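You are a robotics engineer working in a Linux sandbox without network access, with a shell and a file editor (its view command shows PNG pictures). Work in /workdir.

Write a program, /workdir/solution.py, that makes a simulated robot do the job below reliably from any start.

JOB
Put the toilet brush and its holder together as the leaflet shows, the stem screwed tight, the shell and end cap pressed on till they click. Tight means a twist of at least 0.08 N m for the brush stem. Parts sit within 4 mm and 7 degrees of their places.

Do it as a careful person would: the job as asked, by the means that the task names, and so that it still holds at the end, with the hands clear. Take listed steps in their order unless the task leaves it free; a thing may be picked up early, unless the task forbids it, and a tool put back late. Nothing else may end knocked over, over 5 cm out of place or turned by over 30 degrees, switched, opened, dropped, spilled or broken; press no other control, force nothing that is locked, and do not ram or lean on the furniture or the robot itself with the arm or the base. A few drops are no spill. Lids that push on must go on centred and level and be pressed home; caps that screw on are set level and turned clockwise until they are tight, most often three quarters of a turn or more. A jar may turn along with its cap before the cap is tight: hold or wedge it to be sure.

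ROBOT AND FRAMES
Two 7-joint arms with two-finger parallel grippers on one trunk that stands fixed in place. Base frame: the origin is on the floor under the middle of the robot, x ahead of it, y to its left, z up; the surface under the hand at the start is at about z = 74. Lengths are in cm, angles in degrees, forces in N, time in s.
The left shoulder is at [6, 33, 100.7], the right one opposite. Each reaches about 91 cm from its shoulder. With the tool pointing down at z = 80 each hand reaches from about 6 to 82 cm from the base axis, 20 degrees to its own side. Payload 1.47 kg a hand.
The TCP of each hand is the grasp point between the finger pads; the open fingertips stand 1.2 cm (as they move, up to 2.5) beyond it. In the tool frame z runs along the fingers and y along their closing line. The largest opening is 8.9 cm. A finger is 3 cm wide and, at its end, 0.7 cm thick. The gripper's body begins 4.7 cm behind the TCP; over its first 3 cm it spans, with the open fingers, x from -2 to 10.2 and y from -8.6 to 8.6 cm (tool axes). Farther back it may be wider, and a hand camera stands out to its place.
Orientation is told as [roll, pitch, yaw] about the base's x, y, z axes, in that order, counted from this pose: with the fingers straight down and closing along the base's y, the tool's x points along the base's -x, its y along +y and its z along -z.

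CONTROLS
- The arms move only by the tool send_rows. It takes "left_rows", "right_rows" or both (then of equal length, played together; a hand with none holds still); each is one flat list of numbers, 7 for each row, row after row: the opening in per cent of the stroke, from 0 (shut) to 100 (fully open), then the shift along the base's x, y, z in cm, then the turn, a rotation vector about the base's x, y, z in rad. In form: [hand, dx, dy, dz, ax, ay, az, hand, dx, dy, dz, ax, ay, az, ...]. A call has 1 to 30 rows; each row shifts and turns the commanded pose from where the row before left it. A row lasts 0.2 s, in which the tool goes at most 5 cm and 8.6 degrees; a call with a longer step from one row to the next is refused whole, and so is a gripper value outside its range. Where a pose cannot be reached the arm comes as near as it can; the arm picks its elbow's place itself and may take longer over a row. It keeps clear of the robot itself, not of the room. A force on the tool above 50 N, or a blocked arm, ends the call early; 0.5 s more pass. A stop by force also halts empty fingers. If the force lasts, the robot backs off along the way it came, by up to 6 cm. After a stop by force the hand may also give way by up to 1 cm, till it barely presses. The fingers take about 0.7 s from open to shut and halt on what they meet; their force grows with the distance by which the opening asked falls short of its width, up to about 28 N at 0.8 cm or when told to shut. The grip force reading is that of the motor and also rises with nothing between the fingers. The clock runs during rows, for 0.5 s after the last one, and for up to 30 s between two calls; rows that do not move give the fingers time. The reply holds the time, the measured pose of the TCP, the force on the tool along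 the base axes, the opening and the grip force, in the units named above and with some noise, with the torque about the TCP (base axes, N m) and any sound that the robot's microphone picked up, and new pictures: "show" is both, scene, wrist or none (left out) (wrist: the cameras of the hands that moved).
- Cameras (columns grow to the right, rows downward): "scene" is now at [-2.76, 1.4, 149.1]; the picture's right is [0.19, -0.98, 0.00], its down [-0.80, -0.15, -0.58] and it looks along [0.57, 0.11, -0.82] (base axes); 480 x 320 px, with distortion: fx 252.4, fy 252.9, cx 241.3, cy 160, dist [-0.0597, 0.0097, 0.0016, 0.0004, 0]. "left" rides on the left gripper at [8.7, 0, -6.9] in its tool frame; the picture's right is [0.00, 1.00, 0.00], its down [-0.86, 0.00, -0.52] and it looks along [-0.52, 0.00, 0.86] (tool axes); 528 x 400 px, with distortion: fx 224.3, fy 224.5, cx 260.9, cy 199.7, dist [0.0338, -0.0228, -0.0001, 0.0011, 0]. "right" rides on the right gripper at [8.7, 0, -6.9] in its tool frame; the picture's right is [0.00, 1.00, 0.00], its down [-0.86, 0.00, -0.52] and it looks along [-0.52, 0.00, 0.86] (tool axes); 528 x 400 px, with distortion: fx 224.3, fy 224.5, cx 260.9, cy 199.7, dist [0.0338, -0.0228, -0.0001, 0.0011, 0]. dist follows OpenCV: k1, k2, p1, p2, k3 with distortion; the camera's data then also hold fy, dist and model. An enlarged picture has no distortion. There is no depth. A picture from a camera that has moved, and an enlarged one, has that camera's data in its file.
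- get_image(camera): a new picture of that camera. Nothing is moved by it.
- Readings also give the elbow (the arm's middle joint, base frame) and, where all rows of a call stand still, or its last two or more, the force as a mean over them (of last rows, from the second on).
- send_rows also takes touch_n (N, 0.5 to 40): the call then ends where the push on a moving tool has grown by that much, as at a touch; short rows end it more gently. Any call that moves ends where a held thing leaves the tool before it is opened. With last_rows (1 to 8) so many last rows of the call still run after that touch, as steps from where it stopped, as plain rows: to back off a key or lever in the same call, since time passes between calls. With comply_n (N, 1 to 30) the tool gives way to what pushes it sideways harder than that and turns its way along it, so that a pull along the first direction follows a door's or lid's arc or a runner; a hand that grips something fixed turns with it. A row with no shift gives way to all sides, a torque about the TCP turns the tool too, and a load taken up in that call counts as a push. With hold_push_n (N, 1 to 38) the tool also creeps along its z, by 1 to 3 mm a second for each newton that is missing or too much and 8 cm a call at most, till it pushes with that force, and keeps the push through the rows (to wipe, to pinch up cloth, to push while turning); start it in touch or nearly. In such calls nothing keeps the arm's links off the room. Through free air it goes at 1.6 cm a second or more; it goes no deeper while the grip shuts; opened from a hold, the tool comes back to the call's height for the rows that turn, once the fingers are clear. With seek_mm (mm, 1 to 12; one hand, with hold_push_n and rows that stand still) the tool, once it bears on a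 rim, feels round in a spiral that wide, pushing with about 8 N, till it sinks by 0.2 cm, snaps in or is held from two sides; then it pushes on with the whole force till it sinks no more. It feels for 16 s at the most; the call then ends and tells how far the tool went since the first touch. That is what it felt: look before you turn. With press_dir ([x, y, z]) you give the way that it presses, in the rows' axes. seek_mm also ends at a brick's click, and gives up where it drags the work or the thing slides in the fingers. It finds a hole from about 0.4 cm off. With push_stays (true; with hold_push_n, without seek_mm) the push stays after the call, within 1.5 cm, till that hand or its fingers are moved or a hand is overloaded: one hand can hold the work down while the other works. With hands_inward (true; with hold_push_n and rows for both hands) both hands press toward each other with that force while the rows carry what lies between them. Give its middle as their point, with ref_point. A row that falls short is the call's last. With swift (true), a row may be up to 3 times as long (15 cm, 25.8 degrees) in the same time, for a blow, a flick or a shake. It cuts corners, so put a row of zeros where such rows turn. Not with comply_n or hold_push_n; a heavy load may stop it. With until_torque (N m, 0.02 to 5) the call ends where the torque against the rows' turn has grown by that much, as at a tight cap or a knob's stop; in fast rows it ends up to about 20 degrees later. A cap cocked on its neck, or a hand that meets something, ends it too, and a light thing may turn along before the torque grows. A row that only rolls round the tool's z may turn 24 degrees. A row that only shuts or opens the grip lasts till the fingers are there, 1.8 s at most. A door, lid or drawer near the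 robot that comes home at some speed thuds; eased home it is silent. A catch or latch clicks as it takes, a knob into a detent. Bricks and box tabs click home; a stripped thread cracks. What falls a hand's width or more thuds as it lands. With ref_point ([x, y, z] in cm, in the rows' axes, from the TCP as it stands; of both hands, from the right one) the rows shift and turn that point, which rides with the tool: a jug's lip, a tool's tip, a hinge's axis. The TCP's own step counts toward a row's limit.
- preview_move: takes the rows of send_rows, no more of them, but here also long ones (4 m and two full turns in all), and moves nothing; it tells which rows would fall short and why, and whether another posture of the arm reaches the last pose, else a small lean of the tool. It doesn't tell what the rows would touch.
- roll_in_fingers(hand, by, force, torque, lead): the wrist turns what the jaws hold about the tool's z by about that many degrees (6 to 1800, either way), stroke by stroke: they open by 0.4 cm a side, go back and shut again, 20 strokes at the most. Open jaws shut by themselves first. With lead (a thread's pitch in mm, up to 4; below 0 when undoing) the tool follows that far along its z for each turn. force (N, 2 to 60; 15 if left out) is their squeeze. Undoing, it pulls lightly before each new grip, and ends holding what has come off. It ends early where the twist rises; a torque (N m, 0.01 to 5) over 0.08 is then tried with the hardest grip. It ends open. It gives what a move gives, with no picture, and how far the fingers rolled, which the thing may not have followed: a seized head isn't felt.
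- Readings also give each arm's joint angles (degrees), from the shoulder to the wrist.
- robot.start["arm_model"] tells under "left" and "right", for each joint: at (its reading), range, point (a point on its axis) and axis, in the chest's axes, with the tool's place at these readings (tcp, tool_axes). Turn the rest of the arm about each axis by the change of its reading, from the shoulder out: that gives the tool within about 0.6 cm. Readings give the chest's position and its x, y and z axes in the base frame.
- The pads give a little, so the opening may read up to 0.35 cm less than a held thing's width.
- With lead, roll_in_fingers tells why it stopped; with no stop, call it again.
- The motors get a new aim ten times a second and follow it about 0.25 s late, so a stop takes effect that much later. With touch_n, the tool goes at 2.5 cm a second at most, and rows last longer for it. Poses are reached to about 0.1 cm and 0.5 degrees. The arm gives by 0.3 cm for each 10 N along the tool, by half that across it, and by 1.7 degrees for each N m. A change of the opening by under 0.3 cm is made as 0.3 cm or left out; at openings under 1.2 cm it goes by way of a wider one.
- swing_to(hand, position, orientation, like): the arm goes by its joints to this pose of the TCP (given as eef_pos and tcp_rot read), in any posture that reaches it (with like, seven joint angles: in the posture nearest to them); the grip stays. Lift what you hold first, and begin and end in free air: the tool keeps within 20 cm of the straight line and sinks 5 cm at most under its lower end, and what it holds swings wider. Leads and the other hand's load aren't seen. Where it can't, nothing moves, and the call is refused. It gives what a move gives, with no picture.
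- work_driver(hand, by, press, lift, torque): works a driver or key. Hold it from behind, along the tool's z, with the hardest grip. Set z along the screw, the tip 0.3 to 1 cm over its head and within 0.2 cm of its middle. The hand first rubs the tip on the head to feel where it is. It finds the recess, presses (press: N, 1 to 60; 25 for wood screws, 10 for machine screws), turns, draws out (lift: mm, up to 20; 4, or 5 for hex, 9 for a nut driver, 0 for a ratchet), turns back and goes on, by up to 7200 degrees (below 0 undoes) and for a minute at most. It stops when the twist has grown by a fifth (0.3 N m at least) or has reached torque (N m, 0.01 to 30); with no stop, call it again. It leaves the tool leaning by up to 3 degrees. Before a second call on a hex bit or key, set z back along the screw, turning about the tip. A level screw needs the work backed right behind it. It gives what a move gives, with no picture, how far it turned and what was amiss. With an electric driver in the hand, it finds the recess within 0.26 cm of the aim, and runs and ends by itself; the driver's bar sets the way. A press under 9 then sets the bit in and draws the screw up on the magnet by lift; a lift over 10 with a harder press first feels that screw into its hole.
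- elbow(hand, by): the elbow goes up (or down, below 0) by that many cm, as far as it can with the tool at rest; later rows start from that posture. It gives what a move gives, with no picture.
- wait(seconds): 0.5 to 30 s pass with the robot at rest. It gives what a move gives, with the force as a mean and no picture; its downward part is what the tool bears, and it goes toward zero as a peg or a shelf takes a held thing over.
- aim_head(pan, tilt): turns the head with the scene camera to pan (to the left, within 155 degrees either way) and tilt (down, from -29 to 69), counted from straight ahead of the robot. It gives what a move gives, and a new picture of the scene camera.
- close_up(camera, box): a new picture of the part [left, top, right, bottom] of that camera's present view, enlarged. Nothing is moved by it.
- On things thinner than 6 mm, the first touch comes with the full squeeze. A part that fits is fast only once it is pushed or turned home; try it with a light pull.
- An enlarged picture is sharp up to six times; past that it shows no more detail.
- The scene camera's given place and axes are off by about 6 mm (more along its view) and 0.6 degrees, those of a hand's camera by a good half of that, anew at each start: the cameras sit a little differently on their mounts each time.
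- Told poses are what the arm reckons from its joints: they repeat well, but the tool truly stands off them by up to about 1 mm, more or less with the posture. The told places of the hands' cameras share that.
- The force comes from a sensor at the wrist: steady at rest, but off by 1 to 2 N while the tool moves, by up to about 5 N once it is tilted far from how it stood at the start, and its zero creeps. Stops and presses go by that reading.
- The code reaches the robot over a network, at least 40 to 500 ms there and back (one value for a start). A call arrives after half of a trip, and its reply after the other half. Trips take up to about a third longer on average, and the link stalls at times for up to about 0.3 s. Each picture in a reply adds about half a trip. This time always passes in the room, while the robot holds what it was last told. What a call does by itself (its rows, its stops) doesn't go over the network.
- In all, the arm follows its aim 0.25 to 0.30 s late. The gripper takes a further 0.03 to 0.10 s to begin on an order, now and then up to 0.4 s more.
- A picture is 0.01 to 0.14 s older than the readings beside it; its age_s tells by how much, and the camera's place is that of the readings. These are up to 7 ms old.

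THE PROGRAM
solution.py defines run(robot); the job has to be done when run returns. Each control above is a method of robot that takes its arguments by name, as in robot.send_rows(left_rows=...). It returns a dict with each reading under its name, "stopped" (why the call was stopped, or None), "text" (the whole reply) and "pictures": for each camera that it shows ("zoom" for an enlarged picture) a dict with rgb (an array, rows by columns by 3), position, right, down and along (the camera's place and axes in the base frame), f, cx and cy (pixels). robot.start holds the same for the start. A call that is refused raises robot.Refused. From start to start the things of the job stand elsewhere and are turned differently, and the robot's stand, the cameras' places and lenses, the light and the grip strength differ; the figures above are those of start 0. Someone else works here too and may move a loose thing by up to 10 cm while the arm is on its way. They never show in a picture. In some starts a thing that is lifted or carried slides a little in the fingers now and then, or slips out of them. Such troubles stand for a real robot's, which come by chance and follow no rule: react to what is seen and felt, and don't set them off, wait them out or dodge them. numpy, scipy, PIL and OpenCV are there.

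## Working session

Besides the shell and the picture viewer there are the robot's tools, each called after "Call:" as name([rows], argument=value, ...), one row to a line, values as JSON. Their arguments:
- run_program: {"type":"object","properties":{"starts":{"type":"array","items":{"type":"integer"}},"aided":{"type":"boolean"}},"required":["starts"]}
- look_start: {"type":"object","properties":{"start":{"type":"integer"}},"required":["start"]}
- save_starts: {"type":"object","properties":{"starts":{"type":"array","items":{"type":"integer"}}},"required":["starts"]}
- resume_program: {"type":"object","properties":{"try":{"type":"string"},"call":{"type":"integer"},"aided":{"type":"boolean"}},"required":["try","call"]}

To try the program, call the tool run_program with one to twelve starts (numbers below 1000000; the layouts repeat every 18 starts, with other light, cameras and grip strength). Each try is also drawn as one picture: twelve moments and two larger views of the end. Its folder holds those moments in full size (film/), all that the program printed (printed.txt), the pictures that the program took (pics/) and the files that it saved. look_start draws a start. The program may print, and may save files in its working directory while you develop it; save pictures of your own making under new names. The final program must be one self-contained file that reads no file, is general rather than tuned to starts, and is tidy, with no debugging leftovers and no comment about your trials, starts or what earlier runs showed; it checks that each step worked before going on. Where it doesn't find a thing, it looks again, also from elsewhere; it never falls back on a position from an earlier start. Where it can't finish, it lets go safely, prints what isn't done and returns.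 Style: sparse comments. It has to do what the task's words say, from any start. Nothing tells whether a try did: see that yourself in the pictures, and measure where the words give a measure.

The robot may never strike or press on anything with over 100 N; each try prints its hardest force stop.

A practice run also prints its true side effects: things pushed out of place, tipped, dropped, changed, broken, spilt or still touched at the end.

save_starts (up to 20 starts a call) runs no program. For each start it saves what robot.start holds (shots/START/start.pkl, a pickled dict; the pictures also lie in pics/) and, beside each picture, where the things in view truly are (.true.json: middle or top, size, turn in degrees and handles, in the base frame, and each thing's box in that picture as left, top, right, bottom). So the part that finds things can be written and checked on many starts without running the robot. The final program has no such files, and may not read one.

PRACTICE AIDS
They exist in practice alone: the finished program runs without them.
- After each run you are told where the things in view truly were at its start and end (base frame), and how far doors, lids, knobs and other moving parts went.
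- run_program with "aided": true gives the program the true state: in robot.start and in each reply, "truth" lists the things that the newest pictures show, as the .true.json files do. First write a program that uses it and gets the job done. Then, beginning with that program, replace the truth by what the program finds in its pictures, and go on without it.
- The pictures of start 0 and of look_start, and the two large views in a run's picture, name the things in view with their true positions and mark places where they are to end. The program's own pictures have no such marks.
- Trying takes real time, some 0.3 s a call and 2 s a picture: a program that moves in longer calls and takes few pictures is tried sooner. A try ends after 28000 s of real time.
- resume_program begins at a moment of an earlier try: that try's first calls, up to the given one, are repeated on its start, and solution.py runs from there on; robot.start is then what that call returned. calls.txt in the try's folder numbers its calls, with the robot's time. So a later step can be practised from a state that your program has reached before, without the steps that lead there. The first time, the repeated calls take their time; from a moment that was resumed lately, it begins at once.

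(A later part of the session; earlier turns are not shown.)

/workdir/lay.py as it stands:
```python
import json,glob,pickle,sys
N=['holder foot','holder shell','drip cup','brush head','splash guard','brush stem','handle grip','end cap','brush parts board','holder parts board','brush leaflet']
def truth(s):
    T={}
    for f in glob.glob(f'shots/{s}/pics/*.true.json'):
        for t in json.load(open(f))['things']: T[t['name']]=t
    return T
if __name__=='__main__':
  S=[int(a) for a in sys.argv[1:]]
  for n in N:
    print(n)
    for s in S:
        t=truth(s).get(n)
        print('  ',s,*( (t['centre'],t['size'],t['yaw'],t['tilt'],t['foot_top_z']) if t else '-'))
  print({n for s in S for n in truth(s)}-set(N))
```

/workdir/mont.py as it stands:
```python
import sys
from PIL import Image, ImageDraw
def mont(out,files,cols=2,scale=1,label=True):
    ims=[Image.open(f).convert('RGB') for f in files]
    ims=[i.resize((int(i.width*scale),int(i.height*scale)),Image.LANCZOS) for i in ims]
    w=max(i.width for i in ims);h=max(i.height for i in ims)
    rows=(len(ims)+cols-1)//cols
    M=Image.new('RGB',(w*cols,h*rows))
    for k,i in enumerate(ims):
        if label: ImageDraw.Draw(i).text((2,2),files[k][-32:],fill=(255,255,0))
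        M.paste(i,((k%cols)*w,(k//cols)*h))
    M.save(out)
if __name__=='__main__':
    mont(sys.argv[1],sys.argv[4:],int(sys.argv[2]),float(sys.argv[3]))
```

View /workdir/pics/m1.png

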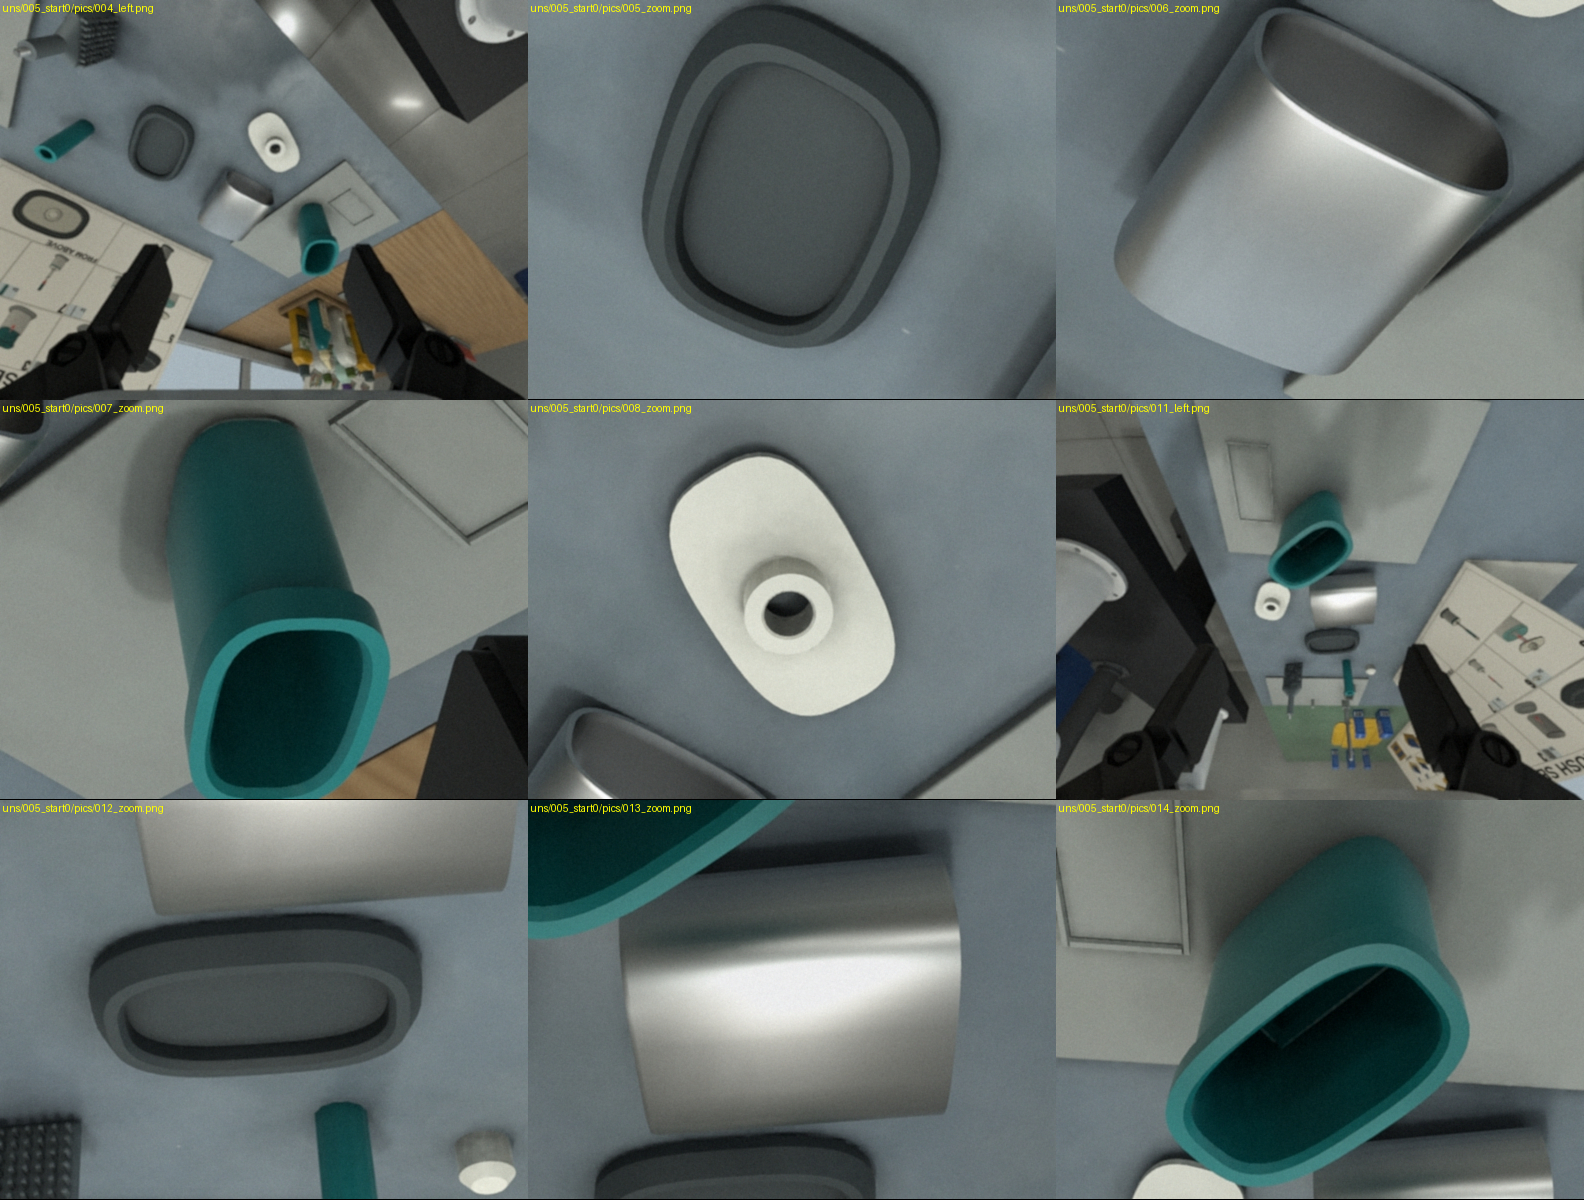

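View /workdir/pics/m2.png

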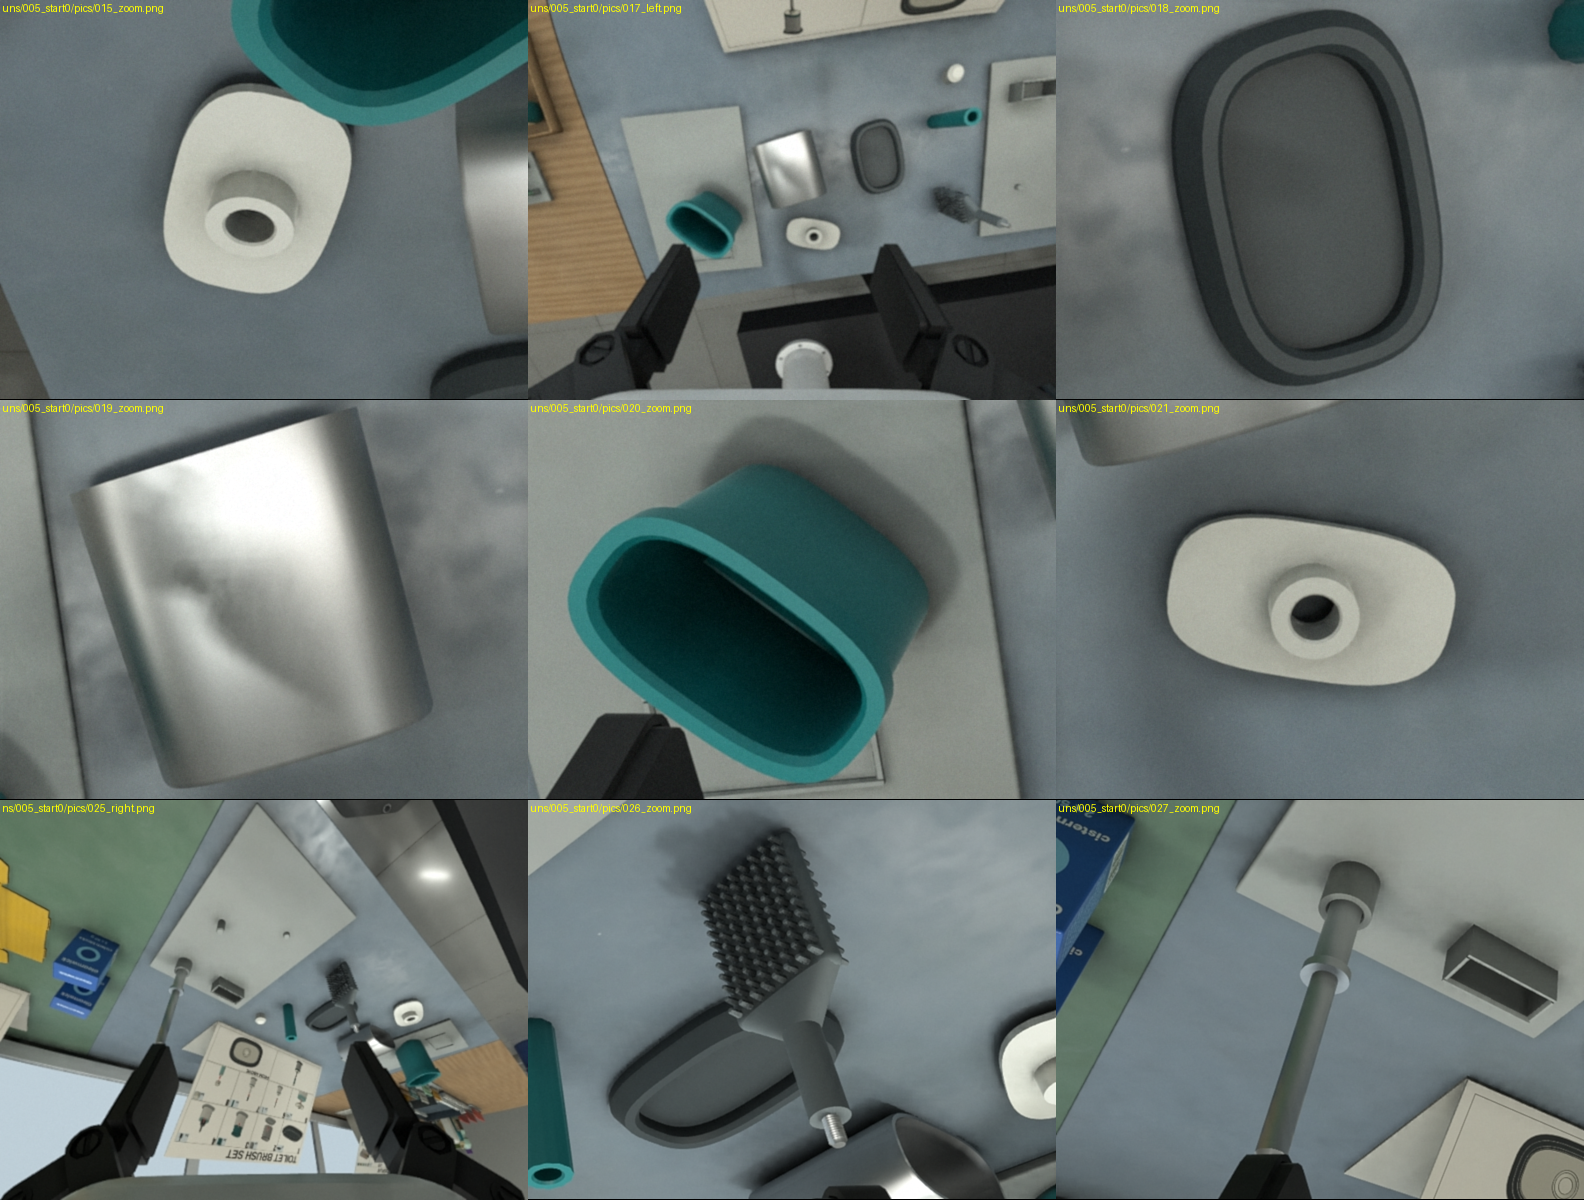

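View /workdir/pics/m3.png

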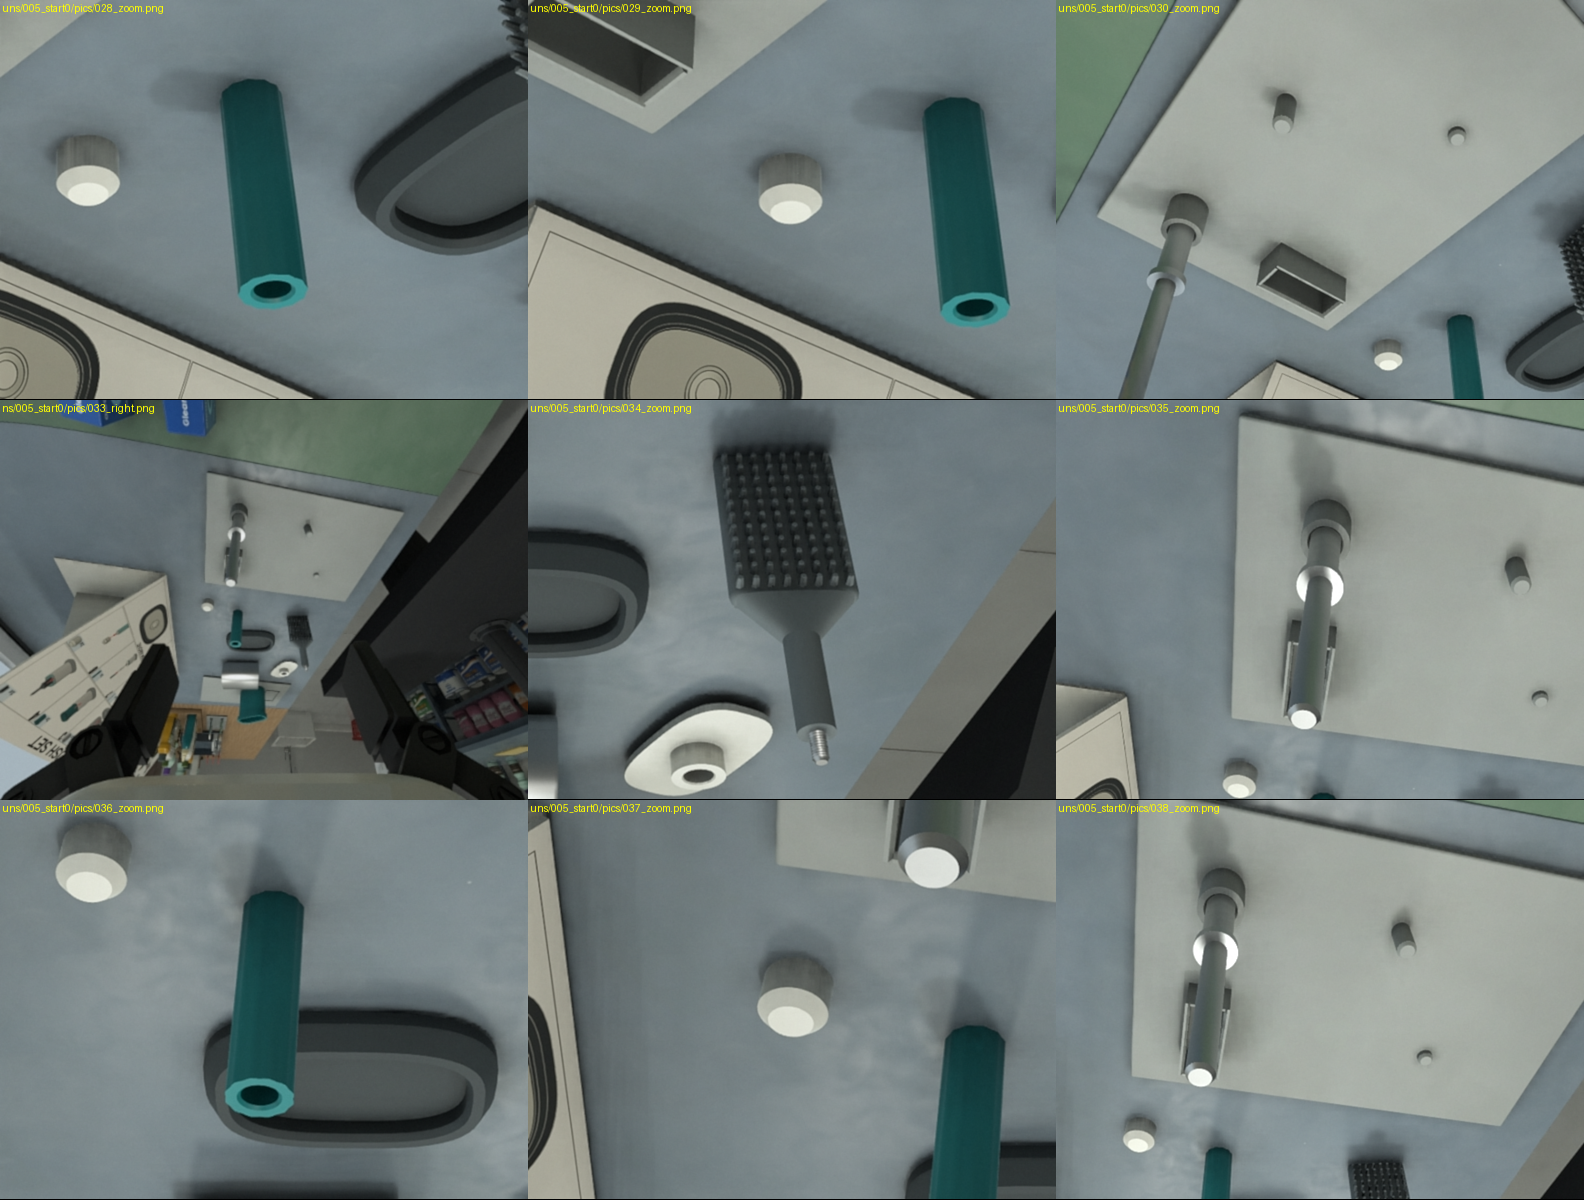

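View /workdir/pics/m4.png

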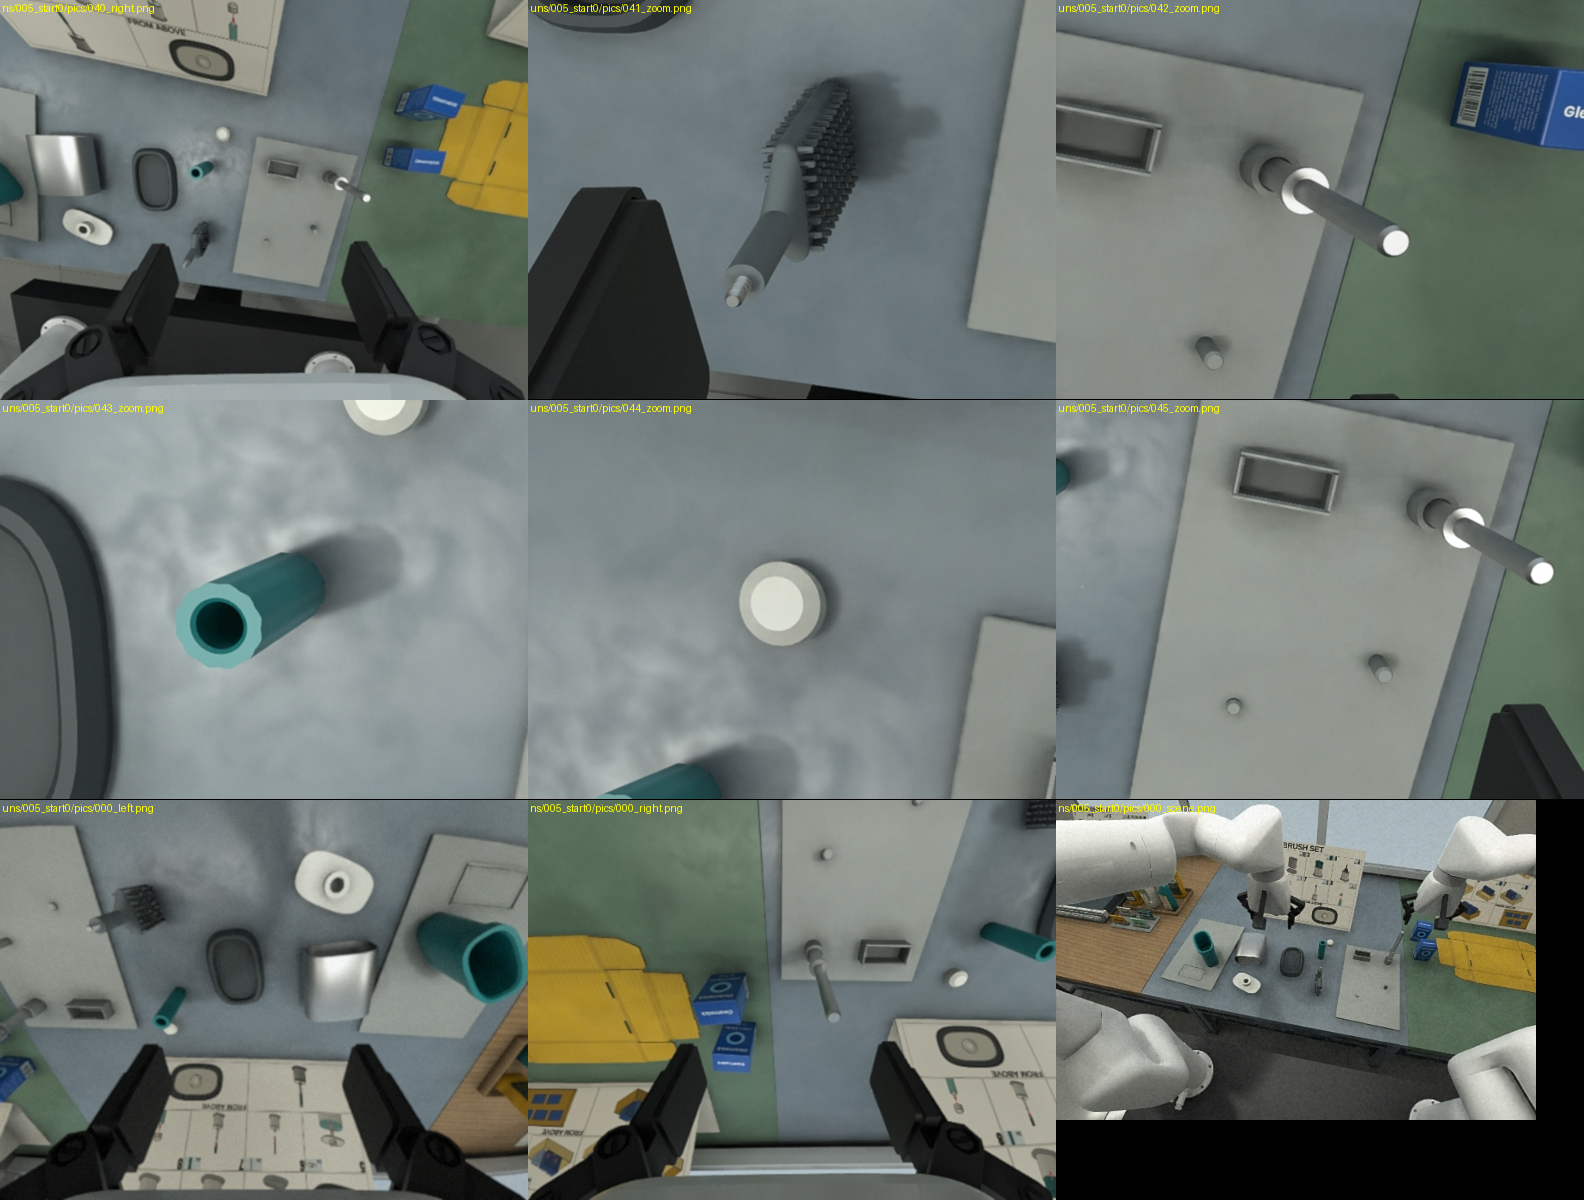

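```bash
cd /workdir; cat > /tmp/r.py <<'E'
import sys; sys.path.insert(0,'/workdir')
from lay import *
import numpy as np
for s in range(18):
    T=truth(s); T2=truth(s+18); T={**T2,**T}
    st=pickle.load(open(f'shots/{s}/start.pkl','rb'))
    out=[]
    for n in N[:8]:
        t=T.get(n)
        if not t: out.append('   -   '); continue
        c=np.array(t['centre'][:2]); out.append('%s(%2.0f,%3.0f) %2.0f/%2.0f t%d'%(n.split()[-1][:4],*c,np.linalg.norm(c-[6,33]),np.linalg.norm(c-[6,-33]),t['tilt']))
    print(s,' '.join(out), 'sh yaw',T['holder shell']['yaw']-90, st['chest position'][2])
print(st['arm_model']['left'])
E
python /tmp/r.py; python mont.py pics/m1.png 4 0.85 $(for i in 1 2 3 5 6 8 9 12 13 14 15 16; do echo shots/$i/pics/*scene*.png; done)
```

```text
0 foot(49, 13) 47/63 t0 shel(50, 29) 44/76 t90 cup(44, 43) 40/85 t0 head(39,  2) 45/49 t0 guar(37, 26) 32/67 t0 stem(55,-21) 73/51 t0 grip(53,  3) 56/60 t0 cap(60,  1) 63/64 t0 sh yaw 7.0 100.71
1 foot(48, 16) 46/64 t0 shel(40, 33) 34/75 t95 cup(46, 47) 43/90 t0 head(31,  8) 36/48 t0 guar(54, 34) 48/82 t7 stem(54,-17) 69/51 t0 grip(65,-10) 73/63 t90 cap(39,-26) 67/34 t0 sh yaw -116.0 100.7
2 foot(54, 16) 51/68 t0 shel(65, 51) 61/102 t85 cup(47, 47) 44/90 t0 head(35,  7) 39/50 t0 guar(53, 34) 47/82 t6 stem(55,-24) 75/50 t0 grip(43,  4) 47/53 t0 cap(53,  4) 55/60 t0 sh yaw -219.0 100.69
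3 foot(48, 10) 48/60 t0 shel(23, 37) 17/72 t97 cup(42, 40) 37/81 t0 head(40, -3) 49/46 t0 guar(32, 23) 28/62 t0 stem(49,-27) 74/43 t0 grip(29,  7) 35/46 t0 cap(31,-31) 69/25 t0 sh yaw -178.0 100.71
4 foot(56, 22) 51/74 t0 shel(73, 55) 71/111 t90 cup(48, 47) 44/90 t0 head(64,  4) 64/69 t0 guar(37, 14) 36/57 t0 stem(58,-17) 72/54 t0 grip(53,-20) 71/49 t0 cap(55, 32) 49/82 t0 sh yaw -189.0 100.7
5 foot(57, 25) 51/77 t0 shel(46, 46) 42/88 t90 cup(58, 60) 59/107 t0 head(63,-10) 71/61 t0 guar(70, 50) 66/105 t0 stem(68,-10) 76/66 t0 grip(66,  9) 64/73 t0 cap(70, -6) 74/69 t0 sh yaw 3.0 100.7
6 foot(60, 25) 54/79 t0 shel(54, 41) 49/88 t83 cup(50, 53) 48/96 t0 head(43, 21) 39/66 t0 guar(39, 34) 33/74 t0 stem(62,-15) 74/58 t0 grip(59, -5) 65/60 t0 cap(50,  4) 52/58 t180 sh yaw 81.0 100.7
7 foot(51, 18) 48/68 t0 shel(59, 35) 53/86 t95 cup(49, 48) 45/91 t0 head(40,-20) 63/37 t0 guar(36, 42) 31/81 t13 stem(62,-18) 75/58 t0 grip(40, 17) 37/61 t0 cap(61,  9) 60/69 t0 sh yaw -123.0 100.71
8 foot(48, 23) 43/70 t0 shel(67, 57) 65/108 t90 cup(39, 54) 39/93 t0 head(36, -7) 50/40 t0 guar(45, 39) 40/82 t7 stem(49, -6) 58/51 t0 grip(27,  1) 39/40 t0 cap(62, -1) 66/65 t0 sh yaw 37.0 100.69
9 foot(41, 16) 39/61 t0 shel(58, 55) 56/102 t84 cup(40, 51) 38/90 t0 head(30,  6) 36/45 t0 guar(26, 54) 29/90 t11 stem(53,-17) 69/49 t0 grip(57,-21) 74/53 t0 cap(33, 32) 27/71 t0 sh yaw -109.0 100.69
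10 foot(52,  9) 52/63 t0 shel(56, 44) 51/92 t90 cup(47, 36) 41/81 t0 head(39, 14) 38/57 t0 guar(34, 24) 29/63 t6 stem(58,-19) 74/54 t0 grip(64,  5) 64/69 t0 cap(64,-32) 87/58 t0 sh yaw -233.0 100.71
11 foot(50, 18) 46/67 t0 shel(55, 32) 49/82 t90 cup(47, 46) 43/89 t0 head(42,  2) 47/50 t0 guar(60, 52) 57/100 t0 stem(58,-20) 74/54 t0 grip(37, 15) 35/57 t0 cap(50, -8) 61/51 t0 sh yaw 38.0 100.72
12 foot(48, 15) 46/64 t0 shel(32, 28) 26/66 t90 cup(45, 43) 40/85 t0 head(41,  1) 48/49 t90 guar(51, 52) 49/97 t0 stem(50,-24) 72/45 t0 grip(54,-22) 73/49 t0 cap(32, 17) 31/57 t0 sh yaw -250.0 100.73
13 foot(50, 22) 45/71 t0 shel(55, 50) 52/97 t98 cup(39, 52) 38/91 t0 head(40,  8) 42/53 t0 guar(33, 34) 27/73 t0 stem(56,-19) 72/52 t0 grip(50,  7) 51/59 t0 cap(60,  2) 62/64 t0 sh yaw -16.0 100.7
14 foot(53,  7) 54/61 t0 shel(48, 22) 44/69 t90 cup(48, 45) 44/89 t0 head(40,-32) 74/34 t0 guar(60, 40) 54/91 t0 stem(56,-23) 75/51 t0 grip(49,-24) 72/44 t0 cap(67,-18) 79/63 t0 sh yaw 33.0 100.71
15 foot(54, 23) 49/74 t0 shel(69, 57) 68/110 t90 cup(52, 51) 49/96 t0 head(78, -4) 81/78 t0 guar(48, 36) 42/81 t0 stem(59,-13) 70/57 t0 grip(38, -7) 52/42 t0 cap(63, 10) 61/71 t0 sh yaw -263.0 100.7
16 foot(48, 13) 46/62 t0 shel(62, 48) 58/99 t95 cup(43, 43) 39/85 t0 head(26,  2) 37/41 t0 guar(37, 27) 31/67 t0 stem(50,-21) 70/46 t0 grip(36, 13) 36/55 t0 cap(42, -3) 51/47 t0 sh yaw -41.0 100.7
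17 foot(50,  9) 50/61 t0 shel(52, 24) 47/73 t90 cup(48, 36) 42/81 t0 head(57, -1) 61/60 t0 guar(35, 22) 31/62 t0 stem(51,-27) 75/46 t0 grip(66,-21) 81/62 t0 cap(33, -3) 45/40 t0 sh yaw -97.0 100.71
{'at': [13.18, 3.49, 15.51, 105.71, -1.06, 70.88, -150.93], 'range': [[-175.0, 175.0], [-116.0, 118.0], [-175.0, 175.0], [-3.0, 181.0], [-175.0, 175.0], [-95.0, 178.0], [-175.0, 175.0]], 'point': [[6.0, 33.0, 0.0], [6.0, 33.0, 0.0], [7.73, 32.59, 29.25], [12.33, 30.07, 28.94], [42.92, 13.28, 25.07], [42.92, 13.28, 25.07], [49.58, 9.59, 15.38]], 'axis': [[0.0, 0.0, -1.0], [0.2281, 0.9736, 0.0], [-0.0592, 0.0139, -0.9982], [0.4797, 0.8773, -0.0163], [-0.8267, 0.4581, 0.3267], [0.485, 0.8745, 0.0012], [-0.0014, -0.0006, 1.0]], 'slides': [False, False, False, False, False, False, False], 'tcp': [49.61, 9.6, 0.4], 'tool_axes': [[-1.0, -0.001, -0.0014], [-0.001, 1.0, 0.0006], [0.0014, 0.0006, -1.0]]}
```

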